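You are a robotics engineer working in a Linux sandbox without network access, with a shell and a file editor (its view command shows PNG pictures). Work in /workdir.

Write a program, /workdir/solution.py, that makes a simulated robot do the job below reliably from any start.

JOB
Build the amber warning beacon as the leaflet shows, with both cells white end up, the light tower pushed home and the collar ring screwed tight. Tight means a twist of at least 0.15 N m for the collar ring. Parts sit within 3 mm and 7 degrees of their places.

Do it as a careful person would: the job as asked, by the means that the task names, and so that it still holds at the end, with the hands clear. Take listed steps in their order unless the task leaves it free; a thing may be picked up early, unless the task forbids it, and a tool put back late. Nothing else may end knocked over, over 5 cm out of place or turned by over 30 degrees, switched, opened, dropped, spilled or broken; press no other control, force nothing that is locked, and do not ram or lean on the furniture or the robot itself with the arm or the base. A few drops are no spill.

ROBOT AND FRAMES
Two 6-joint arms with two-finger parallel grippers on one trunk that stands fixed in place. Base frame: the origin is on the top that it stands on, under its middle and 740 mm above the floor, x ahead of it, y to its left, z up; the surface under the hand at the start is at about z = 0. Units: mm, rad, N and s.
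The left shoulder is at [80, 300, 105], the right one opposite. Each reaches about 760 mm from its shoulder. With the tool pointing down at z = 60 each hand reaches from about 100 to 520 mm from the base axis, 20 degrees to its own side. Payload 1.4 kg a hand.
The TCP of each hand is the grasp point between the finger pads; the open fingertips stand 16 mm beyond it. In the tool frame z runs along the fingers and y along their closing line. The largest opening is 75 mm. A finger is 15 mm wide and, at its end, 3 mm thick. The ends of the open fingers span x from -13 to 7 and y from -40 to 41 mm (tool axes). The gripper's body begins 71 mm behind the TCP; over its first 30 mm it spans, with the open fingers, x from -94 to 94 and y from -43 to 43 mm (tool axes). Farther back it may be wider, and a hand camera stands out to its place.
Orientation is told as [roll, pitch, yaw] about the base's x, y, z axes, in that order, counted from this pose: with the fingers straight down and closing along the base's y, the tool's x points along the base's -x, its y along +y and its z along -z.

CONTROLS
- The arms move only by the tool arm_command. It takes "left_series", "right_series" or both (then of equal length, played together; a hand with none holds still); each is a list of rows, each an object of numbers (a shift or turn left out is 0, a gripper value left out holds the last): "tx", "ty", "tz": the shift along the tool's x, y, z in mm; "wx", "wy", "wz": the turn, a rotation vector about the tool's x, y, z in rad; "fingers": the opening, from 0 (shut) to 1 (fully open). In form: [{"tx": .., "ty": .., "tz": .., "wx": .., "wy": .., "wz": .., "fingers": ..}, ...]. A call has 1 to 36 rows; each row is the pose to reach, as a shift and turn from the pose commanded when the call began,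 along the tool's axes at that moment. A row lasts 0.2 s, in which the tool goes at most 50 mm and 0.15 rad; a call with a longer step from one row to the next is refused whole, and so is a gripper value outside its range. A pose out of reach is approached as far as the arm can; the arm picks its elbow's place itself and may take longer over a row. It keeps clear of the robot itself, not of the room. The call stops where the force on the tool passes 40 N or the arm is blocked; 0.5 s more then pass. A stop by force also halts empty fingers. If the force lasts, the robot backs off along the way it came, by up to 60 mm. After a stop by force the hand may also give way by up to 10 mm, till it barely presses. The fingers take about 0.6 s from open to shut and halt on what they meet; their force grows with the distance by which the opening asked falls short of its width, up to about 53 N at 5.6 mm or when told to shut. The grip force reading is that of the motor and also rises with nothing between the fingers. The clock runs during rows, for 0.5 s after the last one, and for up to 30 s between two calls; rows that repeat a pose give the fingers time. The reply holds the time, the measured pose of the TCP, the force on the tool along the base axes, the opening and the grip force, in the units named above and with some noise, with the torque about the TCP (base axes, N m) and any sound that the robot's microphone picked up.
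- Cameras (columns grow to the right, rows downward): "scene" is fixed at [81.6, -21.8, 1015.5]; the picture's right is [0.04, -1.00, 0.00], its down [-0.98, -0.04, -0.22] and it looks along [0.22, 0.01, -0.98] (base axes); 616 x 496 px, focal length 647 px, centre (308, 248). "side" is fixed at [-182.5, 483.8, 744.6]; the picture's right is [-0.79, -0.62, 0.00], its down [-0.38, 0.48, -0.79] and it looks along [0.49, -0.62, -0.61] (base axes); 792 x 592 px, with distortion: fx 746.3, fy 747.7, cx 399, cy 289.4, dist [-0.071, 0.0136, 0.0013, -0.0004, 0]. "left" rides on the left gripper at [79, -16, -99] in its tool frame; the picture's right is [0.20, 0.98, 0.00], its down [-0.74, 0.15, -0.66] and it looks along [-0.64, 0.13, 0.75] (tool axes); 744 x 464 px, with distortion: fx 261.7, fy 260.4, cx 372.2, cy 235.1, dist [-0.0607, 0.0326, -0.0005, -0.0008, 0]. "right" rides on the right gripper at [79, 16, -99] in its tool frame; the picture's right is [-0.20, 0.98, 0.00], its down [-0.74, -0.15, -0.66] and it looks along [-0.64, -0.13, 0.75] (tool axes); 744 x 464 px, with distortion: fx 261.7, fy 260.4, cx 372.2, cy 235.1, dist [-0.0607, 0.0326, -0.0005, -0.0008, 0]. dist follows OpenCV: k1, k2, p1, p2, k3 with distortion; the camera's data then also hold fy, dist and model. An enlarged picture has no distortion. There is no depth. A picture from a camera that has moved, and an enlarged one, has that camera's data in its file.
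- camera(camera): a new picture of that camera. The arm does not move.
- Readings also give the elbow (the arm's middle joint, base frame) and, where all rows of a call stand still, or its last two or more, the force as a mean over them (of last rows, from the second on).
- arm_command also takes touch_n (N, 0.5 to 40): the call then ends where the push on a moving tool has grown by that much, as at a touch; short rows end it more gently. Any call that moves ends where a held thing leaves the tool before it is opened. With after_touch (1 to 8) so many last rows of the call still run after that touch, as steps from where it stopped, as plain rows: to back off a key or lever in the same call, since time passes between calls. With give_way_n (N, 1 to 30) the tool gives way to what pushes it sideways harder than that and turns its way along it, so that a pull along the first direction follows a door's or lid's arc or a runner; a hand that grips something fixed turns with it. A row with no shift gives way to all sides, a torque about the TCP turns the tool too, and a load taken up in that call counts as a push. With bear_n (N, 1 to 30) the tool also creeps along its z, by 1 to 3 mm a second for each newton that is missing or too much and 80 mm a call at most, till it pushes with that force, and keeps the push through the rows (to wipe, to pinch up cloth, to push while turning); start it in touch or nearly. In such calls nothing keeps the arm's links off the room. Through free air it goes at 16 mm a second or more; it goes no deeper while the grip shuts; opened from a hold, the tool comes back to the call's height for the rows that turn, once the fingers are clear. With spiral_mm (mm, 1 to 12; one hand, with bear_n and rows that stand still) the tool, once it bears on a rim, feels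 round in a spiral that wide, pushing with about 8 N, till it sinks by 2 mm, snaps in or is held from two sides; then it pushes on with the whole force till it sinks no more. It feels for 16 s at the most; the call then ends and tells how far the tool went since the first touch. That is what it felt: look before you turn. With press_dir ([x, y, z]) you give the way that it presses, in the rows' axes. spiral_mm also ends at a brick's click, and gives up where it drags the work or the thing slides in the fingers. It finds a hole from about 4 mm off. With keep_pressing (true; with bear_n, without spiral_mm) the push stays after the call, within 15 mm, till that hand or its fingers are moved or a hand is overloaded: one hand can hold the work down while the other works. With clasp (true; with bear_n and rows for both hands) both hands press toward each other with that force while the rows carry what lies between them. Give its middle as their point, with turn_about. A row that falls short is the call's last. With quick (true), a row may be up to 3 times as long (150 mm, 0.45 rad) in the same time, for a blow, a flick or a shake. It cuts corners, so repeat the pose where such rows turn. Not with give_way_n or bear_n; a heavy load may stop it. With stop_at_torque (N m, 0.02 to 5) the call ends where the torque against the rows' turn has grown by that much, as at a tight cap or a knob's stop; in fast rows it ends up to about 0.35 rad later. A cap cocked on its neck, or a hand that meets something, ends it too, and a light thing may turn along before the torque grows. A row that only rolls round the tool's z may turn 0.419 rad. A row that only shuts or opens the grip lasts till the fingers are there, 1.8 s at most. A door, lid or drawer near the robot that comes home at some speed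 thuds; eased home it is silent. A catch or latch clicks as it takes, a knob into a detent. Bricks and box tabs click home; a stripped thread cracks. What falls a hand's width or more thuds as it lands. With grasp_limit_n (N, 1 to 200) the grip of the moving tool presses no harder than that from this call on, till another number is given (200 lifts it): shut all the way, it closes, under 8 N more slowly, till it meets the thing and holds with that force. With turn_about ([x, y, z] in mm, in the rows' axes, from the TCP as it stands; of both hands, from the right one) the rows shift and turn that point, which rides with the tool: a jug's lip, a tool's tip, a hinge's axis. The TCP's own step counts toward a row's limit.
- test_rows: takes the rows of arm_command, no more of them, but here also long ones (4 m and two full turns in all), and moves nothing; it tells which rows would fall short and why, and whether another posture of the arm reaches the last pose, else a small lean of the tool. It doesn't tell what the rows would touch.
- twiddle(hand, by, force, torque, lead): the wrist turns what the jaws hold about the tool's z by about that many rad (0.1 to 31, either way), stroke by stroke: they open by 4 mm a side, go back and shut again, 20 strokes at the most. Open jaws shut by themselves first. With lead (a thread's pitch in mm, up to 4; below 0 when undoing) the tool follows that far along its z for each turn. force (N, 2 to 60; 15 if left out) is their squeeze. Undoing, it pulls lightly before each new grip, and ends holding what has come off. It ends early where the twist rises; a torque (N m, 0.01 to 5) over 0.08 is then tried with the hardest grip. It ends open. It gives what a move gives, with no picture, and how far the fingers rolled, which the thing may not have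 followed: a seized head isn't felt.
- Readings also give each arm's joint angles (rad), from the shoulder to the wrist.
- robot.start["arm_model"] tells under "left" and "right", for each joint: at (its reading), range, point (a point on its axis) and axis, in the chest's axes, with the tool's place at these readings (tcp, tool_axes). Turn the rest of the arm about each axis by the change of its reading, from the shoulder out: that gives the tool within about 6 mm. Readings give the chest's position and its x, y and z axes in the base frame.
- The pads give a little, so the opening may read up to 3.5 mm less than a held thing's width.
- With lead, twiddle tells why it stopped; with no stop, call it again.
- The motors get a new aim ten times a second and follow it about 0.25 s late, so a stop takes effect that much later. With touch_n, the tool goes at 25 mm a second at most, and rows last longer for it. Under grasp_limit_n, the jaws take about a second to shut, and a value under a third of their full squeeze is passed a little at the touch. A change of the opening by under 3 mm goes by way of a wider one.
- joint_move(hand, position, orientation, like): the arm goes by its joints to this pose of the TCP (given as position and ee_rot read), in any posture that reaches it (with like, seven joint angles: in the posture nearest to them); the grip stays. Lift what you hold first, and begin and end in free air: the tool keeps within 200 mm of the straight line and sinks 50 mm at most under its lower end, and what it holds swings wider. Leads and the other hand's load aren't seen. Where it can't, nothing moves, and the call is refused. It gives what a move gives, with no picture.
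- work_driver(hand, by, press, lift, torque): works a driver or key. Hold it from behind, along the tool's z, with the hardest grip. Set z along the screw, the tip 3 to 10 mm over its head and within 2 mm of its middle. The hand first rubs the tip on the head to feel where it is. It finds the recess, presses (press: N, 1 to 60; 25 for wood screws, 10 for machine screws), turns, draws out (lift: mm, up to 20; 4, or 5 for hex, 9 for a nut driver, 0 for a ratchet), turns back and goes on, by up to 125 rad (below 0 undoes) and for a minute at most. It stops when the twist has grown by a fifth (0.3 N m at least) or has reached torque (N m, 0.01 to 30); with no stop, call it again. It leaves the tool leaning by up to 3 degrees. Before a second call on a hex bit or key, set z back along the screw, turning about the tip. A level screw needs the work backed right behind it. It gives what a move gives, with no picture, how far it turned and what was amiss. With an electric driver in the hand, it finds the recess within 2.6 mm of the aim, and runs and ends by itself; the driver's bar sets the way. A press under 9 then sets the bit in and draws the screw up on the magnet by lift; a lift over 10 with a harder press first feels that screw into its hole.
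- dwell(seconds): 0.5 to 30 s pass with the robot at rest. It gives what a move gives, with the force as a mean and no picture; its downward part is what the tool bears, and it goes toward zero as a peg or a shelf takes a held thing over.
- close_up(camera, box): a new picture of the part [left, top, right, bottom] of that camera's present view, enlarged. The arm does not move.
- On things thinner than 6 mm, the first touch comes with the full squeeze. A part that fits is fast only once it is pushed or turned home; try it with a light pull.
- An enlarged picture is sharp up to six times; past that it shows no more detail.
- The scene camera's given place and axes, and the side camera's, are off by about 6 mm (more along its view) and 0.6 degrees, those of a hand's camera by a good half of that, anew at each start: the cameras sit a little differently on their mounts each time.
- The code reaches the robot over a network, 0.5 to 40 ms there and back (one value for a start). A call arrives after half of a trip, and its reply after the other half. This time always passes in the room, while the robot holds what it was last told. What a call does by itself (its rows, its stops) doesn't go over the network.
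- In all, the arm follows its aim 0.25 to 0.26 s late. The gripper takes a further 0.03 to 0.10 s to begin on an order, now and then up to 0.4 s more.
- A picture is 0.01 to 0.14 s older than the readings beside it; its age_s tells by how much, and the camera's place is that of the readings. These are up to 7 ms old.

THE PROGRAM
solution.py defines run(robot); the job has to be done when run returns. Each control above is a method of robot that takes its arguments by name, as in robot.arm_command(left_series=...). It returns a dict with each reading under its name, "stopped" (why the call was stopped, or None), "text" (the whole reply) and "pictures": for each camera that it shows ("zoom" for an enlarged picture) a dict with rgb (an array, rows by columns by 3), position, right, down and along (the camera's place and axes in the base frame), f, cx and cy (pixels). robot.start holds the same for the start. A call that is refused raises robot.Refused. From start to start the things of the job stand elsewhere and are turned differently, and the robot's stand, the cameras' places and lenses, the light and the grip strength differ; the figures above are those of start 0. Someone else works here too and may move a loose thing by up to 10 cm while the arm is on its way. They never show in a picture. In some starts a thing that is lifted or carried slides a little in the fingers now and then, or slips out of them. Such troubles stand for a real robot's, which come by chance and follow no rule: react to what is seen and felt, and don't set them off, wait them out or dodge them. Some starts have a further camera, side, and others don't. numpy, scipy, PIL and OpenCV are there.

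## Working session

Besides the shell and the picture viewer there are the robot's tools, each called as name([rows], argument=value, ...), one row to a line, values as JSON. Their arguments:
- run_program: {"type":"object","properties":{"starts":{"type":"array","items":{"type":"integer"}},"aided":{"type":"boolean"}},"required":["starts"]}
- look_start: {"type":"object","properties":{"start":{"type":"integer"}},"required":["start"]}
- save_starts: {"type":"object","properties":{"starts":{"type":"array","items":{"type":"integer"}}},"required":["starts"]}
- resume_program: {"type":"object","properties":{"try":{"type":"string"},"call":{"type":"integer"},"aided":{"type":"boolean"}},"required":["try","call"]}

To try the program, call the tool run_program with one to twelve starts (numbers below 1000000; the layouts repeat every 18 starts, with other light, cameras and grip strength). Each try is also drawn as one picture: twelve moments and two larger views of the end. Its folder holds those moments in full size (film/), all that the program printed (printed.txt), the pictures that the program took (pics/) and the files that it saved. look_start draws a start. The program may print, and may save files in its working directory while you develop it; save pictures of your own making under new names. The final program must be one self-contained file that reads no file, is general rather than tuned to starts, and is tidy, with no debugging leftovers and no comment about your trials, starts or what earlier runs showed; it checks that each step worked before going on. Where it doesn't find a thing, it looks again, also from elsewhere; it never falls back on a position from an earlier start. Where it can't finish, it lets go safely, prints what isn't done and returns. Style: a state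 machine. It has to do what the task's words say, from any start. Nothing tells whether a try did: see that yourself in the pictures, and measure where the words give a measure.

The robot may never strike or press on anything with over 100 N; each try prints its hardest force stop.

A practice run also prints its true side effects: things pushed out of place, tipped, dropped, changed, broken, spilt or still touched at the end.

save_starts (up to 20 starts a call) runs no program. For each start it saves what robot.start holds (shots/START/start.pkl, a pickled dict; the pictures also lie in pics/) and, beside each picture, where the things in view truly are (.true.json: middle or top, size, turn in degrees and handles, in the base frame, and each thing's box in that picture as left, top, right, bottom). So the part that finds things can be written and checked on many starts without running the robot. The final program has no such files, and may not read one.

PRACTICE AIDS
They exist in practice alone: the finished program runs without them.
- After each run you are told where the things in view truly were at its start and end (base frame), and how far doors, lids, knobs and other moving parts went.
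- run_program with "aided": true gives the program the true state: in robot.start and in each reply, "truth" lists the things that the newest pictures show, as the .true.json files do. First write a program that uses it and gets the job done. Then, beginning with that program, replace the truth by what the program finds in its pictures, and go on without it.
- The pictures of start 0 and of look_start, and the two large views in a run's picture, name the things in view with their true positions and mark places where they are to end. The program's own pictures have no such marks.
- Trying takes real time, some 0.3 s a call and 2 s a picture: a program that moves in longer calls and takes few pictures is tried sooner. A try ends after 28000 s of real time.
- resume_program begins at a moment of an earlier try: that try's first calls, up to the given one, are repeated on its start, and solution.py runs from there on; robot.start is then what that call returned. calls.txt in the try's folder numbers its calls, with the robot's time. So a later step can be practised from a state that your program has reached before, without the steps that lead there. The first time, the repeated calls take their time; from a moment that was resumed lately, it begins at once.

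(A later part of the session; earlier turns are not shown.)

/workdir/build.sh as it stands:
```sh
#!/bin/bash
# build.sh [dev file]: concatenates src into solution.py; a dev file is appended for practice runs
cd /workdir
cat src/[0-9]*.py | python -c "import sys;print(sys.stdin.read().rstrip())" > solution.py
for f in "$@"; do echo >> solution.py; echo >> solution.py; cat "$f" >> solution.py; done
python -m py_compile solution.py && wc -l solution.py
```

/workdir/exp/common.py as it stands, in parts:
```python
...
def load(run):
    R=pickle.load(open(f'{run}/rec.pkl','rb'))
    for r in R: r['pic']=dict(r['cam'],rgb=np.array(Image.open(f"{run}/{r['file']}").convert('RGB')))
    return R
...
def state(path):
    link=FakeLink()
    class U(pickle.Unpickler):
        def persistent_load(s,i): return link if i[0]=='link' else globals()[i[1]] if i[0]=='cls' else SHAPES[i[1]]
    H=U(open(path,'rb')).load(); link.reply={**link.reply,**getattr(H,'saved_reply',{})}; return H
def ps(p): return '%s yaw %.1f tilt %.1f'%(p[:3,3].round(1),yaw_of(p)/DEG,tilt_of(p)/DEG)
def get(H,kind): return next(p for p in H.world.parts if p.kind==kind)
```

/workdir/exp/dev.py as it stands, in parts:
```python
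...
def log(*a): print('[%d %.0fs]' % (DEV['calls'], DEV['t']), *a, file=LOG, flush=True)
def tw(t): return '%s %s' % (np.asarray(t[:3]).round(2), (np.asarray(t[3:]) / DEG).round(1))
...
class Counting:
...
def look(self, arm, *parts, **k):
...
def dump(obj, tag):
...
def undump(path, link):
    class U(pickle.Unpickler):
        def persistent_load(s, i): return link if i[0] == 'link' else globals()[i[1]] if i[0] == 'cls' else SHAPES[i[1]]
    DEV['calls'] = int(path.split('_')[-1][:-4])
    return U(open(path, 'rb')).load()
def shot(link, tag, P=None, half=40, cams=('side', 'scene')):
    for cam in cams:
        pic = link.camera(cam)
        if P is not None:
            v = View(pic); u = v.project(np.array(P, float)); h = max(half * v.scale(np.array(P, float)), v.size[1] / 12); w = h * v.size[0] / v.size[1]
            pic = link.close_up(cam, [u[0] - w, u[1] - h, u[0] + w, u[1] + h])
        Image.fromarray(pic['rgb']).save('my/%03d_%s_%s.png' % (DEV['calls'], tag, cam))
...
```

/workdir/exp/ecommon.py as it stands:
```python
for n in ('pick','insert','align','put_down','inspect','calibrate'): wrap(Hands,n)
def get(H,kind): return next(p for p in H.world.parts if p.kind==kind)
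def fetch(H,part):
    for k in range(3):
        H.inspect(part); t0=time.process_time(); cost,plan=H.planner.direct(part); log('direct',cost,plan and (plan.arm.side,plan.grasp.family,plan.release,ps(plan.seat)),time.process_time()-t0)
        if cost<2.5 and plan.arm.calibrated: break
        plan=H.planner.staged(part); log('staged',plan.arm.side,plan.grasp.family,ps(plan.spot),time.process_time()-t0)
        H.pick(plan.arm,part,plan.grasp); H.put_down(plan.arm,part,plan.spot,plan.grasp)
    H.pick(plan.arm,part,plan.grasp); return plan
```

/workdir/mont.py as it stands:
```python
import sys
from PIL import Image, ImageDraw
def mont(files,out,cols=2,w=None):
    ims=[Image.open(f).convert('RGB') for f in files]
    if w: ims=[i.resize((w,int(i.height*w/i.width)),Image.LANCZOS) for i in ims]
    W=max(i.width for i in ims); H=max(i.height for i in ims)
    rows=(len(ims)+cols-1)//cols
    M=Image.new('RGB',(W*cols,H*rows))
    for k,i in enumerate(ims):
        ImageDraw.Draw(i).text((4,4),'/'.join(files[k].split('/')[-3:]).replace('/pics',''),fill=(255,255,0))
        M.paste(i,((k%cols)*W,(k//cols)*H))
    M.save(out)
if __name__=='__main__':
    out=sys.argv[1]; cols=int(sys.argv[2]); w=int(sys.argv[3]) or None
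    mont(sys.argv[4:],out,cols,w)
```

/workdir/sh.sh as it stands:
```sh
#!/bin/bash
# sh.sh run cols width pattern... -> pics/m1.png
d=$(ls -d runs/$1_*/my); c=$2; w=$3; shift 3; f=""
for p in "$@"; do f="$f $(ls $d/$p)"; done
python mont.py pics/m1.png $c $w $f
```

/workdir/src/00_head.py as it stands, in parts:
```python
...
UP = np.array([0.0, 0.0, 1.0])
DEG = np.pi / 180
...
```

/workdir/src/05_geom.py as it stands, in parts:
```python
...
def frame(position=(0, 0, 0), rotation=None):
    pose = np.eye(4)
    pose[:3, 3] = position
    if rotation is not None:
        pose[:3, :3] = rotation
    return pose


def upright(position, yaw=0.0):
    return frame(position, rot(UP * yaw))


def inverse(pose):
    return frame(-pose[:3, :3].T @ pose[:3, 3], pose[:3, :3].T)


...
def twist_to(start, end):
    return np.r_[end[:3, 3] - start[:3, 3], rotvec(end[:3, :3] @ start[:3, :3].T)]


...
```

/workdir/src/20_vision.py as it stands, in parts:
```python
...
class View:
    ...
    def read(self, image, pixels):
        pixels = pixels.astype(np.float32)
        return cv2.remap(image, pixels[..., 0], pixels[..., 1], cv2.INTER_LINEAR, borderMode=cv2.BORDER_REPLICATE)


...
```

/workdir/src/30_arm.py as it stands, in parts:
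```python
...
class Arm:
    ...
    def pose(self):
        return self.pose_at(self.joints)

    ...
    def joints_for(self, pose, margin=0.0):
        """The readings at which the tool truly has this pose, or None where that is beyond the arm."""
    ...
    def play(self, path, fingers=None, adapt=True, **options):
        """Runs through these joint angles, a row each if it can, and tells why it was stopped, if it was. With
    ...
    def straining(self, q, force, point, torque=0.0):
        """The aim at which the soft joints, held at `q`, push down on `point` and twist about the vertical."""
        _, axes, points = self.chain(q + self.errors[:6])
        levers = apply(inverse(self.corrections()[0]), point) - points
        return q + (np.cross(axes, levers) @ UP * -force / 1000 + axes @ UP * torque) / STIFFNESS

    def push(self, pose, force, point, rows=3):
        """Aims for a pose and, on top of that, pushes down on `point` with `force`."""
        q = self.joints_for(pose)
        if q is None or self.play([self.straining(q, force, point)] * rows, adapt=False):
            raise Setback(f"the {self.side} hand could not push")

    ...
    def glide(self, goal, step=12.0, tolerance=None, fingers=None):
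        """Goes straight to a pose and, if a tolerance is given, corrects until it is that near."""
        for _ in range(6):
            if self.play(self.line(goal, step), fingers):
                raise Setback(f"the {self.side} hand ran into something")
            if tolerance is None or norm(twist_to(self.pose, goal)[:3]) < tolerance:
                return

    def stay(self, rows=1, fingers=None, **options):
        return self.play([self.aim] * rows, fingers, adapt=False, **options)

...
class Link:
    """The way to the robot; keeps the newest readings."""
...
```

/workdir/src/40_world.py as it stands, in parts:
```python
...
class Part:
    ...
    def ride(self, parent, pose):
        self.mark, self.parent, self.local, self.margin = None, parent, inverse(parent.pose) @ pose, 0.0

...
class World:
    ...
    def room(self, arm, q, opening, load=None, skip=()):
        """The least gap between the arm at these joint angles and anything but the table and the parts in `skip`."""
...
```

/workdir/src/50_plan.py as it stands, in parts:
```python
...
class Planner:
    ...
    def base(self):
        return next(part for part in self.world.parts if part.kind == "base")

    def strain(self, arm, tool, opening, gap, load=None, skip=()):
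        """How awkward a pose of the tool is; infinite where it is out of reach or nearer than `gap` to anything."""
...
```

```bash
cd /workdir && cat > exp/t4.py <<'EOF'
exec(open('/workdir/exp/common.py').read())
H=state('/workdir/runs/022_start0/state_359.pkl'); arm=H.arms[0]; base=H.planner.base; col=get(H,'collar')
print(ps(base.pose), ps(col.pose), arm.joints/DEG, arm.limits/DEG)
print(inverse(col.local).round(2))
tool=arm.pose; axis=base.pose[:3,3]
for d in range(-180,181,10):
    T=frame(axis)@upright([0,0,0],d*DEG)@frame(-axis)@tool
    q=arm.joints_for(T)
    print(d, None if q is None else (q/DEG).round(0), H.planner.strain(arm,T,68,2,skip=[col,base]), None if q is None else H.world.room(arm,q,68,None,[col,base]))
EOF
python exp/t4.py; tail -20 runs/022_start0/log.txt | cut -c1-260; cat shots/0/pics/000_scene.true.json | python -c "
import json,sys
for t in json.load(sys.stdin)['things']:
    if t['name'] in ('collar ring','beacon base','amber lens'): print(t)"
```

```text
[ 270.8 -300.8    0.3] yaw 29.6 tilt 0.3 [ 271.1 -300.5   41.1] yaw 149.8 tilt 0.6 [  1.57  -3.85 121.38  59.64   1.79  -4.44] [[-148.  173.]
 [ -88.  118.]
 [   2.  175.]
 [ -88.   88.]
 [ -88.   88.]
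 [-118.  118.]]
[[ 0.85  0.52 -0.   -1.05]
 [ 0.52 -0.85  0.   -0.7 ]
 [-0.   -0.   -1.   23.6 ]
 [ 0.    0.    0.    1.  ]]
-180 None inf None
-170 None inf None
-160 None inf None
-150 None inf None
-140 None inf None
-130 [-11. -19. 133.  64.   1. 113.] inf 25.259325880866584
-120 [-12. -17. 132.  63.   1. 102.] 0.370945582032398 24.981811765754287
-110 [-12. -15. 131.  63.   1.  92.] 0.24488229486271076 27.930191096828253
-100 [-12. -13. 129.  62.   2.  82.] 0.21931585418347385 32.64183235111227
-90 [-11. -12. 128.  62.   2.  73.] 0.19461883464859914 38.29920320232492
-80 [-11. -10. 127.  61.   2.  63.] 0.1706655489478326 32.05737250233119
-70 [-10.  -8. 125.  61.   2.  54.] 0.14733520989050766 28.262339265740252
-60 [ -8.  -7. 124.  61.   2.  46.] 0.12451518339652158 26.319614286689728
-50 [ -7.  -6. 123.  60.   2.  37.] 0.10210195098759411 27.80695381725542
-40 [ -5.  -5. 123.  60.   2.  29.] 0.08000072074271941 32.67916579843086
-30 [ -4.  -4. 122.  60.   2.  20.] 0.05812430031427496 40.78821053462656
-20 [ -2.  -4. 122.  60.   2.  12.] 0.0363916029676634 51.88769880490787
-10 [ -0.  -4. 121.  60.   2.   4.] 0.014725994588097422 55.636479347192704
0 [  2.  -4. 121.  60.   2.  -4.] 0.01632207041790582 48.012328692952735
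10 [  3.  -4. 122.  60.   2. -13.] 0.03771881175114465 45.105383137252815
20 [  5.  -5. 122.  59.   2. -21.] 0.05919263101075193 47.41117968540085
30 [  7.  -5. 123.  59.   2. -29.] 0.0808252786628115 54.55848637851341
40 [  8.  -6. 124.  60.   1. -38.] 0.10270326258418006 65.53522414007793
50 [ 10.  -8. 125.  60.   1. -46.] 0.12491955659941131 64.19014103972012
60 [ 11.  -9. 126.  60.   1. -55.] 0.14757514080971423 53.16312095953032
70 [ 12. -10. 127.  60.   1. -64.] 0.17078015018200104 44.11246464868475
80 [ 13. -12. 128.  60.   1. -73.] 0.19465423083774663 37.313171719335514
90 [ 13. -14. 130.  61.   1. -83.] 0.2193254396744859 32.971835246532635
100 [ 13. -16. 131.  61.   1. -93.] 0.24492666933921325 31.220364542179937
110 [  13.  -18.  132.   62.    1. -103.] 0.40834151997222556 32.11197715734238
120 [  12.  -19.  133.   63.    0. -114.] 1.5763194513540093 35.619581893885766
130 None inf None
140 None inf None
150 None inf None
160 None inf None
170 None inf None
180 None inf None
[349 378s] look base q 0.88 n 119 moved [-0.09  0.12  0.47] [-0.1 -0.   0. ] sd [1.4 1.4 1.4] -> [ 270.6 -300.7    0.8] yaw 29.6 tilt 0.4
[349 378s] look collar q 0.79 n 74 moved [ 0.25 -0.07 -0.49] [-0.   0.1 -0. ] sd [2.5 0.6 2.5] -> [ 270.6 -300.    54.6] yaw 149.8 tilt 0.7
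[350 380s]    arm r 4  F [0.7, -0.2, 0.8] T [0.01, 0.02, 0.01] w 57.5 15.5  
[351 380s] look base q 0.86 n 110 moved [ 0.32  0.16 -0.08] [ 0.  0. -0.] sd [2.1 2.1 1.4] -> [ 271.  -300.7    0.3] yaw 29.6 tilt 0.4
[351 380s] look collar q 0.80 n 73 moved [ 0.22 -0.09 -0.49] [-0.  0. -0.] sd [2.5 0.6 2.5] -> [ 271.7 -299.8   49.1] yaw 149.7 tilt 0.6
[351 380s] inserted [0.38 0.78 4.29] [-0.3 -0.1  0.2]
[352 382s]    arm r 3  F [0.6, 0.3, 0.3] T [0.04, 0.02, 0.01] w 57.5 16.2  
[352 382s] z 47.87729412126049
[353 384s]    arm r 3  F [-0.1, 0.2, 0.5] T [0.01, 0.01, 0.01] w 57.5 15.9  
[353 384s] z 45.3757032725073
[354 385s]    arm r 3  F [-1.5, -1.8, 0.5] T [0.1, -0.06, 0.03] w 57.5 15.4  
[354 385s] z 41.847237738152344
[355 386s]    arm r 3  F [-0.1, -0.1, 3.9] T [0.16, -0.04, -0.01] w 57.5 16.1  
[355 386s] z 41.43859574386601
[356 387s]    arm r 3  F [-0.4, 0.5, 3.5] T [0.12, -0.03, 0.0] w 57.5 15.7  
[356 387s] z 41.142122815747825
[357 387s] look base q 0.80 n 74 moved [-0.17 -0.17 -0.42] [ 0.   0.1 -0. ] sd [1.6 1.6 1.4] -> [ 270.7 -300.9   -0.1] yaw 29.6 tilt 0.4
[357 387s] look collar q 0.77 n 68 moved [ 0.25 -0.05 -0.52] [ 0. -0.  0.] sd [2.5 0.6 2.5] -> [ 271.4 -300.5   40.6] yaw 149.8 tilt 0.7
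[357 387s] collar [ 0.4  0.1 41.2] yaw 120.2 tilt 0.3
[359 387s] STATE 359 in
{'name': 'beacon base', 'centre': [424.0, -110.0, 37.0], 'size': [59.0, 59.0, 74.0], 'yaw': 5.0, 'tilt': 0, 'foot_top_z': [0.0, 74.0], 'box': [351, 152, 388, 193]}
{'name': 'amber lens', 'centre': [313.0, -100.0, 31.0], 'size': [50.0, 50.0, 62.0], 'yaw': 10.0, 'tilt': 0, 'foot_top_z': [0.0, 62.0], 'box': [346, 220, 378, 256]}
{'name': 'collar ring', 'centre': [260.0, -204.0, 10.0], 'size': [59.0, 59.0, 20.0], 'yaw': -178.0, 'tilt': 0, 'foot_top_z': [0.0, 20.0], 'box': [408, 256, 446, 294]}
```

```bash
cd /workdir && cat > exp/e3.py <<'EOF'
def turn(H,arm,base,angle,force,chunk=30*DEG):
    axis=base.pose[:3,3]*[1,1,0]; start=arm.pose; n=int(abs(angle)/chunk+0.5)
    grip=inverse(start)@frame(axis+UP*start[2,3])
    for k in range(n):
        path=[]
        for a in np.linspace(k,k+1,6)[1:]*angle/n:
            T=frame(axis)@upright([0,0,0],a)@frame(-axis)@start; T[2,3]=arm.pose[2,3]-0.3
            path.append(arm.straining(arm.joints_for(T),force,axis))
        s=arm.play(path,adapt=False); t=twist_to(T,arm.pose)
        log('turned %.0f'%(a/DEG),'z %.2f'%arm.pose[2,3],'err',tw(t),'dq',((arm.joints-arm.aim)*1000).round(0),s or '')
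def run(robot):
    link=Link(Counting(robot)); H=undump('/workdir/runs/022_start0/state_359.pkl',link); W=H.world; arm=H.arms[0]; base=H.planner.base
    try:
        part=get(H,'collar')
        turn(H,arm,base,-105*DEG,4,15*DEG)
        a,b=H.look(arm,base,part); log('collar',b is not None and ps(inverse(a)@b))
        for k in range(2):
            axis=base.pose[:3,3]*[1,1,0]
            arm.push(arm.pose,0,axis,1); arm.held=None; part.ride(base,part.pose); part.fitted=True; arm.stay(2,70); arm.stay(1,70,grasp_limit_n=200); s=arm.pose
            a,b=H.look(arm,base,part); log('collar free',b is not None and ps(inverse(a)@b))
            arm.play([arm.joints_for(frame(axis)@upright([0,0,0],x*DEG)@frame(-axis)@s) for x in np.linspace(0,210,29)[1:]])
            a,b=H.look(arm,base,part); log('collar free',b is not None and ps(inverse(a)@b))
            T=arm.pose; T[:2,3]=a[:2,3]+(T[:3,:3]@[-1.15,0,0])[:2]; T[2,3]=b[2,3]+24; arm.glide(T,tolerance=0.8)
            arm.stay(2,63); arm.stay(1,0,grasp_limit_n=20); part.ride(arm,b); arm.held=part; H.grip=part.local
            dump(H,'regrip')
            turn(H,arm,base,-210*DEG,4)
            a,b=H.look(arm,base,part); log('collar',b is not None and ps(inverse(a)@b), ps(a))
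        shot(link,'collar',base.pose[:3,3]+[0,0,50],50,['side']); dump(H,'in')
    except Exception: log(traceback.format_exc()); print(traceback.format_exc())
EOF
./build.sh exp/dev.py exp/ecommon.py exp/e3.py
```

```text
1548 solution.py
```

resume_program(try="runs/022_start0", call=359, aided=true)

```text
start 0: the program ran to its end; ended at 459 s after 47 calls; force stops 0; side effects: bc collar is still touched; picture: runs/023_start0/film.png
truly, at the start (base frame, mm): beacon base middle [424.0, -110.0, 37.0], turned 5.0 degrees; blue cell middle [445.0, -30.0, 14.0], turned -137.0 degrees; blue cell middle [162.0, -1.0, 14.0], turned 59.0 degrees; round flasher board middle [424.0, 112.0, 6.0], turned -21.0 degrees; seal ring middle [268.0, 46.0, 27.0], turned 92.0 degrees; amber lens middle [313.0, -100.0, 31.0], turned 10.0 degrees; light tower middle [394.0, -206.0, 7.0], turned 144.0 degrees; collar ring middle [260.0, -204.0, 10.0], turned -178.0 degrees; flasher board middle [416.0, 314.0, 21.0], turned -90.0 degrees; flasher board middle [372.0, 314.0, 21.0], turned -90.0 degrees; flasher board middle [416.0, 266.0, 21.0], turned -90.0 degrees; flasher board middle [372.0, 266.0, 21.0], turned -90.0 degrees; parts holder middle [393.0, 290.0, 10.0], turned -90.0 degrees; red lens middle [388.0, 410.0, 22.0], turned -94.0 degrees; speaker middle [273.0, 290.0, 9.0], turned 90.0 degrees; light bar base middle [273.0, 455.0, 16.0], turned -90.0 degrees
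truly, at the end (base frame, mm): beacon base middle [275.0, -303.0, 37.0], turned 23.0 degrees; amber lens middle [275.0, -303.0, 81.0], turned -40.0 degrees; collar ring middle [275.0, -303.0, 49.0], turned -10.0 degrees; flasher board middle [416.0, 314.0, 21.0], turned -90.0 degrees; flasher board middle [372.0, 314.0, 21.0], turned -90.0 degrees; flasher board middle [416.0, 266.0, 21.0], turned -90.0 degrees; flasher board middle [372.0, 266.0, 21.0], turned -90.0 degrees; parts holder middle [393.0, 290.0, 10.0], turned -90.0 degrees; red lens middle [388.0, 410.0, 22.0], turned -94.0 degrees; speaker middle [273.0, 290.0, 9.0], turned 90.0 degrees; light bar base middle [273.0, 455.0, 16.0], turned -90.0 degrees; leaflet middle [617.0, 455.0, 133.0], turned -90.0 degrees; parts holder middle [306.0, 47.0, 15.0], turned -88.0 degrees; leaflet middle [617.0, -49.0, 133.0], turned -89.0 degrees
```

```bash
cd /workdir && cut -c1-230 runs/023_start0/log.txt
```

```text
[360 390s]    arm r 5  F [-1.8, -1.0, 2.5] T [0.06, -0.07, -0.01] w 57.5 15.6  
[360 390s] turned -15 z 64.68 err [-0.25  0.02  0.12] [0.  0.1 0.7] dq [  2.  -8. -10.  22.  -3. -10.] 
[361 391s]    arm r 5  F [-0.2, 0.4, 2.8] T [0.1, -0.06, 0.03] w 57.5 15.9  
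[361 391s] turned -30 z 64.57 err [-0.65 -0.53  0.19] [-0.1  0.1  0.9] dq [  1.  -9. -11.  22.  -4. -15.] 
[362 393s]    arm r 5  F [-0.4, -0.7, 5.0] T [0.1, -0.08, 0.05] w 57.5 16.6  
[362 393s] turned -45 z 64.26 err [-1.07  0.35 -0.01] [-0.2  0.2  0.9] dq [  6.  -8. -10.  21.  -6. -10.] 
[363 395s]    arm r 5  F [-1.1, -0.7, 4.3] T [0.07, -0.05, 0.0] w 57.5 15.7  
[363 395s] turned -60 z 64.26 err [-0.86  0.67  0.3 ] [0.  0.3 0.9] dq [  5.  -5. -14.  21. -12. -12.] 
[364 397s]    arm r 5  F [-0.5, 0.1, 2.8] T [0.1, -0.01, 0.07] w 57.5 15.6  
[364 397s] turned -75 z 64.08 err [-1.1   0.57  0.12] [0.1 0.3 0.8] dq [  3.  -6. -13.  17. -15. -12.] 
[365 398s]    arm r 5  F [-1.0, -1.4, 5.7] T [0.11, -0.01, 0.05] w 57.5 15.6  
[365 398s] turned -90 z 63.87 err [-0.92  0.65  0.09] [0.1 0.3 0.7] dq [  2.  -6. -14.  13. -17. -11.] 
[366 400s]    arm r 5  F [0.5, 0.5, 3.8] T [-0.08, -0.02, 0.08] w 57.5 16.0  
[366 400s] turned -105 z 63.84 err [-0.64  0.09  0.27] [0.3 0.2 0.7] dq [ -4.  -6. -14.   7. -21. -17.] 
[367 400s] look base q 0.83 n 73 moved [-0.5  -0.26  0.01] [ 0.  -0.1  0. ] sd [1.5 1.5 1.4] -> [ 270.3 -301.     0.4] yaw 29.6 tilt 0.3
[367 400s] look collar q 0.87 n 76 moved [ 0.03 -0.46  0.14] [-0.8 -0.5  0. ] sd [0.8 2.4 2.5] -> [ 270.2 -301.3   40.4] yaw 45.5 tilt 0.1
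[367 400s] collar [-0.3 -0.2 40.1] yaw 15.9 tilt 0.6
[368 402s]    arm r 1  F [0.6, 0.3, 0.0] T [0.01, -0.05, -0.02] w 57.5 15.8  
[369 403s]    arm r 2  F [0.3, 0.5, 0.3] T [0.01, -0.03, 0.03] w 69.5 0.1  
[370 404s]    arm r 1 {'grasp_limit_n': 200} F [0.1, -0.3, -0.7] T [0.0, -0.02, -0.04] w 69.5 0.1  
[371 404s] look base q 0.81 n 72 moved [-0.4   0.37  0.14] [ 0.1 -0.1  0. ] sd [1.5 1.5 1.4] -> [ 270.2 -300.5    0.5] yaw 29.6 tilt 0.3
[371 404s] look collar q 0.89 n 96 moved [ 0.58 -0.62 -0.16] [-0.5 -0.2  0. ] sd [1. 1. 2.] -> [ 270.2 -300.8   40.7] yaw 45.4 tilt 0.1
[371 404s] collar free [-0.4 -0.4 40.2] yaw 15.8 tilt 0.2
[372 410s]    arm r 28  F [-0.1, 0.6, 0.0] T [-0.01, 0.0, 0.01] w 69.5 0.1  
[373 410s] look base q 0.79 n 72 moved [0.23 0.03 0.11] [-0.1  0.1 -0. ] sd [1.5 1.5 1.4] -> [ 270.8 -300.8    0.5] yaw 29.6 tilt 0.5
[373 410s] look collar q 0.85 n 93 moved [ 0.48  0.2  -0.04] [-0.4 -0.4  0. ] sd [1. 1. 2.] -> [ 270.8 -300.2   40.8] yaw 45.3 tilt 0.1
[373 410s] collar free [-0.   0.4 40.3] yaw 15.7 tilt 0.4
[374 412s]    arm r 1  F [0.5, 1.4, 0.4] T [-0.03, 0.04, -0.02] w 69.5 0.1  
[375 413s]    arm r 1  F [0.5, 0.4, 0.1] T [-0.01, 0.03, -0.01] w 69.5 0.1  
[376 414s]    arm r 2  F [0.6, -0.5, 0.0] T [0.0, 0.02, 0.0] w 63.5 0.0  
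[377 415s]    arm r 1 {'grasp_limit_n': 20} F [1.4, -0.7, 0.0] T [0.03, 0.03, 0.0] w 57.8 15.4  
[377 415s] STATE 377 regrip
[378 417s]    arm r 5  F [0.4, 1.0, 4.9] T [-0.03, -0.02, -0.01] w 57.8 16.1  
[378 417s] turned -30 z 63.28 err [-0.46  0.09 -0.66] [-0.1 -0.1  0.6] dq [  4. -13.  -5.   5.  19.  -6.] 
[379 419s]    arm r 5  F [1.9, 0.5, 5.5] T [0.07, 0.12, -0.01] w 57.5 15.9  
[379 419s] turned -60 z 63.03 err [-1.22 -0.22  0.05] [ 0.1 -0.3  0.6] dq [  1. -21.  -1.  12.  11. -10.] 
[380 421s]    arm r 5  F [-2.1, -0.5, 4.5] T [-0.03, 0.0, 0.06] w 57.5 16.1  
[380 421s] turned -90 z 62.77 err [-1.33  0.39  0.04] [-0.1 -0.3  0.9] dq [  5. -20.  -1.  17.   6. -10.] 
[381 422s]    arm r 5  F [1.6, 1.6, 4.0] T [-0.1, 0.09, -0.03] w 57.5 15.7  
[381 422s] turned -120 z 62.52 err [-1.17 -0.31  0.05] [-0.1 -0.4  0.8] dq [  2. -19.  -1.  16.  -1. -12.] 
[382 424s]    arm r 5  F [-1.4, 0.8, 4.9] T [-0.02, 0.04, 0.02] w 57.5 15.9  
[382 424s] turned -150 z 62.18 err [-0.79  0.46 -0.04] [-0.1 -0.1  0.5] dq [  4. -13.  -6.  17.  -8.  -6.] 
[383 426s]    arm r 5  F [0.1, 2.1, 3.3] T [-0.05, 0.03, -0.01] w 57.5 16.0  
[383 426s] turned -180 z 61.87 err [-0.64  0.38 -0.01] [ 0.2 -0.3  0.5] dq [ -1. -15.  -5.   8. -19. -10.] 
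[384 428s]    arm r 5  F [-0.6, 2.2, 2.9] T [-0.04, -0.17, -0.01] w 57.5 15.8  
[384 428s] turned -210 z 61.83 err [-0.61  0.86  0.26] [ 0.1 -0.1  0.5] dq [  2. -12. -10.   4. -20.  -9.] 
[385 428s] look base q 0.88 n 72 moved [-1.29 -0.26 -0.42] [ 0. -0.  0.] sd [1.4 1.4 1.4] -> [ 269.3 -301.    -0. ] yaw 29.6 tilt 0.3
[385 428s] look collar q 0.90 n 78 moved [-0.1  -0.91  0.77] [-0.5  0.6  0. ] sd [0.8 2.4 2.5] -> [ 269.5 -301.2   39.2] yaw -164.1 tilt 0.5
[385 428s] collar [-0.1 -0.3 38.8] yaw 166.3 tilt 0.5 [ 269.3 -301.    -0. ] yaw 29.6 tilt 0.3
[386 430s]    arm r 1  F [0.2, 1.7, -0.3] T [0.01, 0.02, -0.02] w 57.5 16.2  
[387 432s]    arm r 2  F [0.6, 0.0, 0.1] T [0.05, -0.03, 0.02] w 70.5 0.1  
[388 432s]    arm r 1 {'grasp_limit_n': 200} F [0.7, -0.9, -0.6] T [-0.02, -0.05, 0.02] w 70.5 0.1  
[389 432s] look base q 0.78 n 71 moved [-0.36  0.49  0.17] [ 0.  -0.2  0. ] sd [1.4 1.4 1.4] -> [ 270.1 -300.3    0.6] yaw 29.6 tilt 0.3
[389 432s] look collar q 0.91 n 97 moved [ 0.75 -0.32  0.36] [-0.7  0.8  0. ] sd [1. 1. 2.] -> [ 270.  -300.7   39.7] yaw -164.2 tilt 0.2
[389 432s] collar free [-0.3 -0.5 39.1] yaw 166.2 tilt 0.3
[390 439s]    arm r 28  F [-1.2, 0.7, 0.0] T [-0.04, -0.06, -0.05] w 70.5 0.2  
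[391 439s] look base q 0.85 n 71 moved [-0.13  0.36  0.02] [-0.1  0.1 -0. ] sd [1.4 1.4 1.4] -> [ 270.2 -300.4    0.4] yaw 29.6 tilt 0.5
[391 439s] look collar q 0.94 n 102 moved [0.66 0.6  0.18] [-0.8  0.6  0. ] sd [1. 1. 2.] -> [ 270.3 -299.8   39.4] yaw -164.3 tilt 0.3
[391 439s] collar free [ 0.1  0.4 39. ] yaw 166.2 tilt 0.2
[392 441s]    arm r 1  F [0.2, 0.1, 0.1] T [-0.01, 0.0, -0.01] w 70.5 0.0  
[393 442s]    arm r 1  F [-0.4, 0.1, -0.1] T [0.0, -0.02, -0.03] w 70.5 0.1  
[394 442s]    arm r 1  F [0.7, 0.2, 0.8] T [0.06, 0.0, 0.03] w 70.5 0.1  
[395 444s]    arm r 2  F [0.7, -0.1, 0.6] T [-0.04, 0.01, -0.02] w 63.5 0.1  
[396 445s]    arm r 1 {'grasp_limit_n': 20} F [1.3, -0.1, 0.3] T [0.03, -0.04, -0.04] w 58.0 15.5  
[396 445s] STATE 396 regrip
[397 446s]    arm r 5  F [-0.8, -0.6, 1.9] T [-0.05, -0.11, 0.04] w 58.0 15.8  
[397 446s] turned -30 z 62.90 err [ 0.17  0.47 -0.44] [ 0.1 -0.2  0.7] dq [  2. -13.  -6.   5.  15. -11.] 
[398 448s]    arm r 5  F [-0.9, 0.9, 2.9] T [-0.1, -0.03, 0.05] w 58.0 15.5  
[398 448s] turned -60 z 62.58 err [-0.03  0.49 -0.02] [ 0.2 -0.4  0.6] dq [  2. -17.  -4.  10.  10.  -8.] 
[399 450s]    arm r 5  F [-0.1, 1.1, 3.8] T [-0.16, 0.0, 0.01] w 58.0 15.9  
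[399 450s] turned -90 z 62.27 err [ 0.21  0.04 -0.01] [ 0.3 -0.4  0.3] dq [ -2. -15.  -5.  15.   0.  -7.] 
[400 453s]    arm r 5  F [-2.0, 1.5, 4.2] T [-0.16, 0.02, 0.03] w 58.0 15.7  
[400 453s] turned -120 z 62.18 err [ 0.34 -0.43  0.21] [ 0.2 -0.1  0.2] dq [ -4. -10. -10.  20.  -7.  -8.] 
[401 455s]    arm r 5  F [0.8, -0.2, 2.6] T [0.02, 0.0, 0.03] w 58.0 15.9  
[401 455s] turned -150 z 62.13 err [ 1.44 -0.45  0.26] [-0.1 -0.2  0.4] dq [  1.  -6. -14.  16.  -8.  -6.] 
[402 456s]    arm r 5  F [1.9, 0.8, 3.7] T [0.04, 0.1, 0.0] w 58.0 16.1  
[402 456s] turned -180 z 61.80 err [ 1.17 -1.04 -0.03] [-0.1 -0.3  0.4] dq [ -2.  -7. -13.   8. -15. -11.] 
[403 458s]    arm r 5  F [0.9, 1.7, 2.4] T [-0.03, 0.06, 0.06] w 58.0 16.0  
[403 458s] turned -210 z 61.74 err [ 1.19 -1.62  0.24] [-0.  -0.3  0.5] dq [ -7.  -5. -15.  -1. -18. -16.] 
[404 458s] look base q 0.79 n 71 moved [ 0.83 -1.44 -0.08] [ 0.  -0.1  0. ] sd [1.4 1.4 1.4] -> [ 271.2 -302.2    0.3] yaw 29.6 tilt 0.3
[404 458s] look collar q 0.89 n 81 moved [-0.09  0.81  0.73] [-0.2  0.8 -0. ] sd [0.8 2.4 2.5] -> [ 271.1 -302.4   38.2] yaw -13.7 tilt 0.2
[404 458s] collar [-0.4 -0.7 37.2] yaw -43.3 tilt 0.4 [ 271.2 -302.1    0.3] yaw 29.6 tilt 0.3
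[406 458s] STATE 406 in
```

```bash
cd /workdir && ls runs/023_start0 runs/023_start0/my | head -40; ./sh.sh 023 2 640 '404*.png' '406*.png' '391*.png' '391*.jpg'
```

```text
runs/023_start0:
calls.txt
film
film.png
log.txt
my
pics
printed.txt
rec.pkl
solution.py
state_377.pkl
state_396.pkl
state_406.pkl

runs/023_start0/my:
367_base_collar.jpg
367_base_collar.png
371_base_collar.jpg
371_base_collar.png
373_base_collar.jpg
373_base_collar.png
385_base_collar.jpg
385_base_collar.png
389_base_collar.jpg
389_base_collar.png
391_base_collar.jpg
391_base_collar.png
404_base_collar.jpg
404_base_collar.png
406_collar_side.png
```

View /workdir/pics/m1.png

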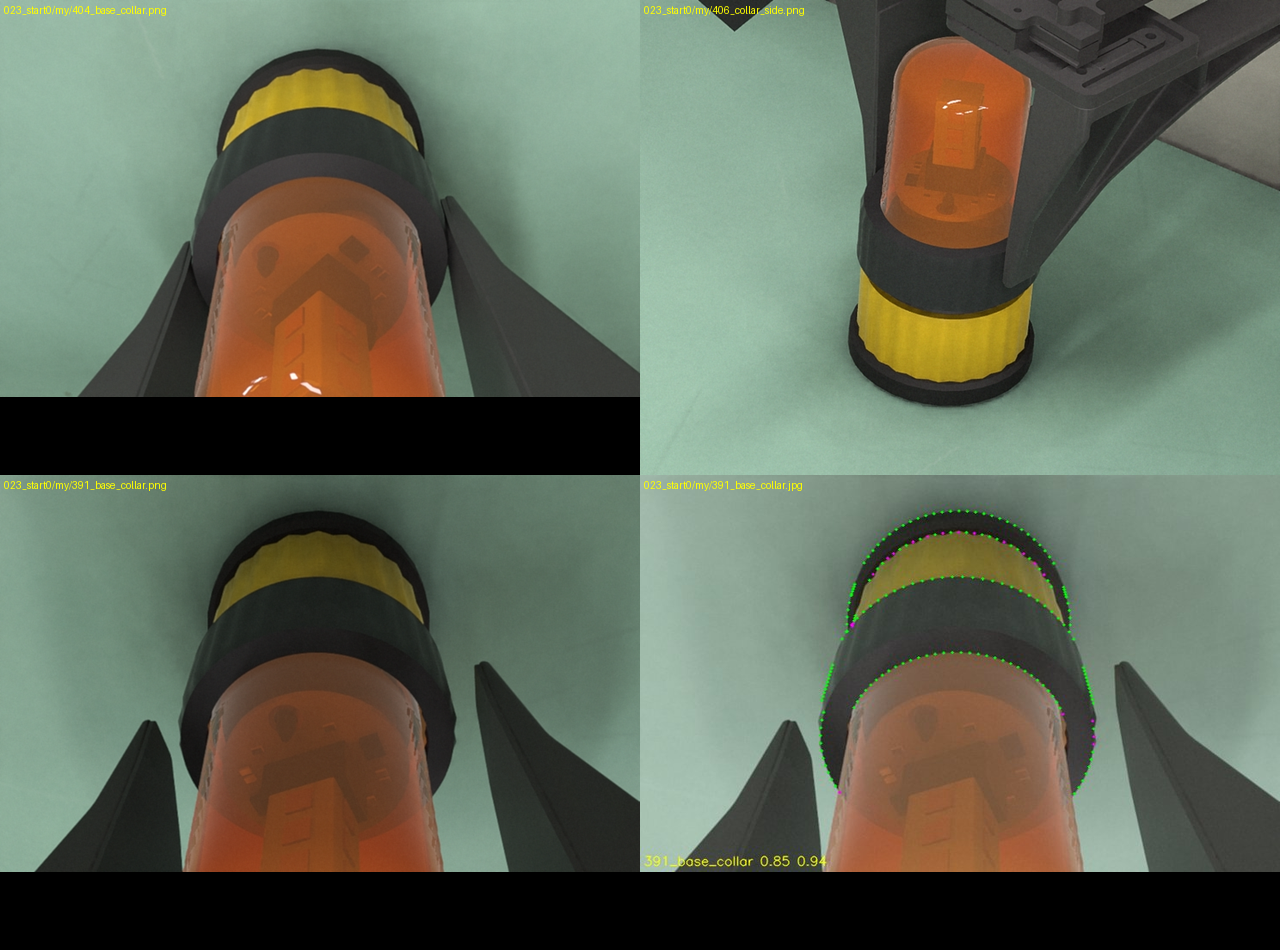

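```bash
cd /workdir && python - <<'EOF'
s=open('exp/e3.py').read()
s=s.replace("runs/022_start0/state_359.pkl","runs/023_start0/state_406.pkl")
s=s.replace("""        turn(H,arm,base,-105*DEG,4,15*DEG)
        a,b=H.look(arm,base,part); log('collar',b is not None and ps(inverse(a)@b))
""","")
s=s.replace("turn(H,arm,base,-210*DEG,4)","turn(H,arm,base,-210*DEG,10,15*DEG)").replace("range(2)","range(2)").replace("grasp_limit_n=20)","grasp_limit_n=40)")
open('exp/e3.py','w').write(s)
EOF
./build.sh exp/dev.py exp/ecommon.py exp/e3.py
```

```text
1546 solution.py
```

resume_program(try="runs/023_start0", call=406, aided=true)

```text
start 0: the program ran to its end; ended at 532 s after 53 calls; force stops 0; side effects: bc collar is still touched; picture: runs/024_start0/film.png
truly, at the start (base frame, mm): beacon base middle [424.0, -110.0, 37.0], turned 5.0 degrees; blue cell middle [445.0, -30.0, 14.0], turned -137.0 degrees; blue cell middle [162.0, -1.0, 14.0], turned 59.0 degrees; round flasher board middle [424.0, 112.0, 6.0], turned -21.0 degrees; seal ring middle [268.0, 46.0, 27.0], turned 92.0 degrees; amber lens middle [313.0, -100.0, 31.0], turned 10.0 degrees; light tower middle [394.0, -206.0, 7.0], turned 144.0 degrees; collar ring middle [260.0, -204.0, 10.0], turned -178.0 degrees; flasher board middle [416.0, 314.0, 21.0], turned -90.0 degrees; flasher board middle [372.0, 314.0, 21.0], turned -90.0 degrees; flasher board middle [416.0, 266.0, 21.0], turned -90.0 degrees; flasher board middle [372.0, 266.0, 21.0], turned -90.0 degrees; parts holder middle [393.0, 290.0, 10.0], turned -90.0 degrees; red lens middle [388.0, 410.0, 22.0], turned -94.0 degrees; speaker middle [273.0, 290.0, 9.0], turned 90.0 degrees; light bar base middle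 [273.0, 455.0, 16.0], turned -90.0 degrees
truly, at the end (base frame, mm): beacon base middle [275.0, -304.0, 37.0], turned 21.0 degrees; amber lens middle [275.0, -304.0, 81.0], turned -42.0 degrees; collar ring middle [275.0, -304.0, 47.0], turned -70.0 degrees; flasher board middle [416.0, 314.0, 21.0], turned -90.0 degrees; flasher board middle [372.0, 314.0, 21.0], turned -90.0 degrees; flasher board middle [416.0, 266.0, 21.0], turned -90.0 degrees; flasher board middle [372.0, 266.0, 21.0], turned -90.0 degrees; parts holder middle [393.0, 290.0, 10.0], turned -90.0 degrees; red lens middle [388.0, 410.0, 22.0], turned -94.0 degrees; speaker middle [273.0, 290.0, 9.0], turned 90.0 degrees; light bar base middle [273.0, 455.0, 16.0], turned -90.0 degrees; leaflet middle [617.0, 455.0, 133.0], turned -90.0 degrees; parts holder middle [306.0, 47.0, 15.0], turned -88.0 degrees; leaflet middle [617.0, -49.0, 133.0], turned -89.0 degrees
```

```bash
cd /workdir && grep -v 'look ' runs/024_start0/log.txt | cut -c1-200 | awk '/arm r 5/{f=$0; sub(/.*F /,"F ",f); next} /turned/{print $0, f; next} /arm r/{next} {print}'
```

```text
[410 462s] collar free [-0.3 -0.3 38.1] yaw -43.5 tilt 0.2
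[412 468s] collar free [ 0.3  0.5 38.2] yaw -43.5 tilt 0.5
[417 473s] STATE 417 regrip
[418 475s] turned -15 z 61.66 err [-0.05  1.79 -1.  ] [0.4 0.1 0.5] dq [  3. -21. -27.   8.  36.  -6.]  F [0.0, 0.1, 9.9] T [0.0, 0.07, 0.04] w 57.5 36.5  
[419 476s] turned -30 z 61.65 err [0.09 1.94 0.29] [ 0.3 -0.2  0.9] dq [  7. -27. -26.  21.  36.  -9.]  F [-0.6, -0.6, 11.9] T [0.22, 0.3, 0.06] w 57.5 36.7  
[420 478s] turned -45 z 61.36 err [0.19 1.07 0.01] [ 0.4 -0.4  0.7] dq [  2. -30. -22.  26.  30. -10.]  F [0.1, 1.2, 11.1] T [0.13, 0.39, 0.01] w 57.5 36.1  
[421 480s] turned -60 z 61.34 err [0.93 1.05 0.28] [ 0.3 -0.5  0.7] dq [  3. -29. -22.  33.  24.  -9.]  F [-0.2, 0.4, 10.8] T [0.09, 0.18, 0.03] w 57.5 36.8  
[422 481s] turned -75 z 61.26 err [1.24 0.52 0.22] [ 0.3 -0.6  0.7] dq [  0. -29. -21.  38.  16. -12.]  F [-1.7, -0.2, 10.4] T [0.0, -0.09, 0.03] w 57.5 36.6  
[423 483s] turned -90 z 61.17 err [1.71 0.5  0.21] [-0.1 -0.7  0.2] dq [  4. -28. -21.  40.  14.  -1.]  F [-1.5, 0.1, 9.5] T [0.09, 0.04, 0.04] w 57.5 36.8  
[424 484s] turned -105 z 61.08 err [ 2.08 -0.2   0.21] [-0.1 -0.9  0.5] dq [  2. -30. -20.  40.   5.  -7.]  F [-0.1, 2.4, 12.1] T [-0.15, 0.14, 0.05] w 57.5 36.4  
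[425 486s] turned -120 z 61.12 err [ 2.27 -0.95  0.34] [-0.2 -1.   0.1] dq [ -2. -30. -21.  40.  -5.  -5.]  F [-0.3, 1.6, 11.1] T [-0.3, 0.04, 0.02] w 57.5 36.7  
[426 487s] turned -135 z 61.01 err [ 2.43 -1.43  0.2 ] [-0.3 -0.5  0.4] dq [ -1. -21. -28.  43. -11.  -8.]  F [1.1, 1.1, 10.3] T [-0.27, 0.08, 0.06] w 57.5 35.8  
[427 489s] turned -150 z 61.24 err [ 2.03 -2.02  0.53] [-0.3 -0.9  0.1] dq [ -5. -29. -23.  35. -21.  -8.]  F [1.9, 0.9, 11.0] T [-0.2, 0.29, 0.03] w 57.5 36.2  
[428 490s] turned -165 z 61.26 err [ 1.66 -2.49  0.32] [-0.6 -0.9  0.1] dq [ -3. -32. -22.  27. -23.  -7.]  F [2.5, 1.3, 10.6] T [-0.06, 0.3, 0.03] w 57.5 36.4  
[429 492s] turned -180 z 60.78 err [ 1.95 -2.93 -0.18] [-0.6 -0.5  0.2] dq [ -5. -21. -29.  22. -29. -10.]  F [1.1, 0.6, 11.3] T [-0.12, 0.18, 0.02] w 57.5 36.6  
[430 493s] turned -195 z 60.67 err [ 1.72 -3.18  0.19] [-0.4 -0.5  0.1] dq [ -8. -22. -30.  14. -36. -12.]  F [1.7, -0.5, 11.4] T [0.03, 0.25, 0.03] w 57.5 36.0  
[431 495s] turned -210 z 60.62 err [ 1.04 -3.16  0.25] [-0.5 -0.5  0.4] dq [ -9. -23. -30.   3. -38. -18.]  F [0.9, 0.1, 10.1] T [-0.01, 0.11, 0.06] w 57.5 36.3  
[432 495s] collar [-0.2 -0.7 36.1] yaw 106.9 tilt 1.2 [ 270.6 -302.8   -0. ] yaw 29.6 tilt 0.2
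[436 498s] collar free [-0.4 -0.3 36.7] yaw 107.0 tilt 0.2
[438 505s] collar free [ 0.1  0.4 37. ] yaw 107.0 tilt 0.1
[442 509s] STATE 442 regrip
[443 511s] turned -15 z 59.56 err [ 0.34  1.28 -1.14] [0.4 0.  0.9] dq [  0. -23. -25.   7.  35. -14.]  F [-0.1, -0.7, 8.4] T [0.11, -0.05, 0.0] w 57.0 36.6  
[444 512s] turned -30 z 59.48 err [0.52 0.42 0.22] [ 0.5 -0.2  1. ] dq [ -4. -29. -25.  21.  31. -21.]  F [-0.1, 0.3, 10.9] T [0.06, 0.32, 0.03] w 57.0 36.0  
[445 514s] turned -45 z 59.40 err [1.05 0.56 0.22] [ 0.3 -0.4  0.8] dq [  0. -28. -24.  28.  31. -14.]  F [-0.1, -1.4, 10.8] T [0.26, 0.16, 0.06] w 57.0 36.4  
[446 516s] turned -60 z 59.39 err [1.36 0.23 0.28] [ 0.3 -0.5  0.6] dq [ -1. -28. -23.  34.  24. -12.]  F [-2.0, -0.3, 11.2] T [0.17, -0.01, 0.04] w 57.0 36.4  
[447 517s] turned -75 z 59.16 err [ 1.61 -0.19  0.07] [ 0.1 -0.7  0.7] dq [ -0. -29. -21.  37.  19. -12.]  F [-0.3, -0.4, 9.5] T [0.13, 0.12, 0.04] w 57.0 36.3  
[448 519s] turned -90 z 59.34 err [ 1.95 -0.56  0.48] [ 0.1 -0.5  0.7] dq [ -2. -25. -25.  45.  10. -15.]  F [-1.6, 1.3, 8.7] T [-0.12, -0.19, 0.02] w 57.0 36.2  
[449 520s] turned -105 z 59.11 err [ 1.8  -1.    0.07] [-0.3 -0.6  0.7] dq [  1. -27. -22.  43.   6. -11.]  F [0.9, 1.1, 8.7] T [-0.1, 0.08, 0.03] w 57.0 36.8  
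[450 522s] turned -120 z 59.20 err [ 2.21 -1.84  0.4 ] [-0.5 -0.7  0.5] dq [  0. -26. -25.  44.   1.  -9.]  F [1.3, 0.4, 10.2] T [-0.2, 0.06, 0.06] w 57.0 36.2  
[451 523s] turned -135 z 59.24 err [ 2.03 -2.55  0.33] [-0.4 -0.6  0.4] dq [ -5. -24. -26.  42. -11. -13.]  F [0.3, 1.0, 10.1] T [-0.33, 0.03, 0.04] w 57.0 36.0  
[452 525s] turned -150 z 58.97 err [ 1.86 -2.95  0.03] [-0.4 -0.3  0.7] dq [ -4. -18. -30.  40. -18. -18.]  F [0.3, 1.0, 9.3] T [-0.23, 0.05, 0.02] w 57.0 35.8  
[453 526s] turned -165 z 59.14 err [ 1.45 -3.35  0.47] [-0.7 -0.4  0.3] dq [ -5. -24. -29.  33. -21. -12.]  F [2.3, 0.5, 11.3] T [-0.12, 0.35, 0.04] w 57.0 35.8  
[454 528s] turned -180 z 58.94 err [ 1.51 -3.57  0.1 ] [-0.6  0.1  0.7] dq [ -5. -13. -36.  29. -27. -19.]  F [0.4, 0.4, 9.9] T [-0.11, 0.16, -0.01] w 57.0 36.3  
[455 530s] turned -195 z 58.96 err [ 0.95 -3.54  0.32] [-0.7 -0.   0.4] dq [ -5. -18. -35.  19. -30. -14.]  F [0.6, -1.0, 10.5] T [0.04, 0.29, 0.04] w 57.0 36.6  
[456 531s] turned -210 z 58.93 err [ 0.   -2.71  0.27] [-0.7 -0.2  0.4] dq [ -4. -25. -30.   6. -33. -12.]  F [0.7, 0.7, 9.7] T [-0.01, 0.3, -0.01] w 57.0 35.8  
[457 531s] collar [-0.6 -0.2 35.2] yaw -102.7 tilt 0.4 [ 270.7 -302.7    0. ] yaw 29.6 tilt 0.2
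[459 531s] STATE 459 in
```

```bash
cd /workdir && sed -i 's#runs/023_start0/state_406.pkl#runs/024_start0/state_459.pkl#' exp/e3.py && ./build.sh exp/dev.py exp/ecommon.py exp/e3.py; cat > lg.sh <<'EOF'
#!/bin/bash
grep -v 'look ' runs/$1_*/log.txt | cut -c1-260 | awk '/arm r 5/{f=$0; sub(/.*F /,"F ",f); next} /turned/{print $0, f; next} /arm r/{next} {print}'
EOF
chmod +x lg.sh
```

```text
1546 solution.py
```

resume_program(try="runs/024_start0", call=459, aided=true)

```text
start 0: the program ran to its end; ended at 604 s after 50 calls; force stops 0; side effects: bc collar is still touched; picture: runs/025_start0/film.png
truly, at the start (base frame, mm): beacon base middle [424.0, -110.0, 37.0], turned 5.0 degrees; blue cell middle [445.0, -30.0, 14.0], turned -137.0 degrees; blue cell middle [162.0, -1.0, 14.0], turned 59.0 degrees; round flasher board middle [424.0, 112.0, 6.0], turned -21.0 degrees; seal ring middle [268.0, 46.0, 27.0], turned 92.0 degrees; amber lens middle [313.0, -100.0, 31.0], turned 10.0 degrees; light tower middle [394.0, -206.0, 7.0], turned 144.0 degrees; collar ring middle [260.0, -204.0, 10.0], turned -178.0 degrees; flasher board middle [416.0, 314.0, 21.0], turned -90.0 degrees; flasher board middle [372.0, 314.0, 21.0], turned -90.0 degrees; flasher board middle [416.0, 266.0, 21.0], turned -90.0 degrees; flasher board middle [372.0, 266.0, 21.0], turned -90.0 degrees; parts holder middle [393.0, 290.0, 10.0], turned -90.0 degrees; red lens middle [388.0, 410.0, 22.0], turned -94.0 degrees; speaker middle [273.0, 290.0, 9.0], turned 90.0 degrees; light bar base middle [273.0, 455.0, 16.0], turned -90.0 degrees
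truly, at the end (base frame, mm): beacon base middle [277.0, -335.0, 38.0], turned 124.0 degrees; amber lens middle [275.0, -334.0, 82.0], turned 61.0 degrees; collar ring middle [276.0, -335.0, 47.0], turned -125.0 degrees; flasher board middle [416.0, 314.0, 21.0], turned -90.0 degrees; flasher board middle [372.0, 314.0, 21.0], turned -90.0 degrees; flasher board middle [416.0, 266.0, 21.0], turned -90.0 degrees; flasher board middle [372.0, 266.0, 21.0], turned -90.0 degrees; parts holder middle [393.0, 290.0, 10.0], turned -90.0 degrees; red lens middle [388.0, 410.0, 22.0], turned -94.0 degrees; speaker middle [273.0, 290.0, 9.0], turned 90.0 degrees; light bar base middle [273.0, 455.0, 16.0], turned -90.0 degrees; leaflet middle [617.0, 455.0, 133.0], turned -90.0 degrees; parts holder middle [306.0, 47.0, 15.0], turned -88.0 degrees; leaflet middle [617.0, -49.0, 133.0], turned -89.0 degrees
Traceback (most recent call last):
  File "solution.py", line 1544, in run
    a,b=H.look(arm,base,part); log('collar',b is not None and ps(inverse(a)@b), ps(a))
                                                                 ~~~~~~~^^^
  File "solution.py", line 46, in inverse
    return frame(-pose[:3, :3].T @ pose[:3, 3], pose[:3, :3].T)
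                  ~~~~^^^^^^^^
TypeError: 'NoneType' object is not subscriptable
```

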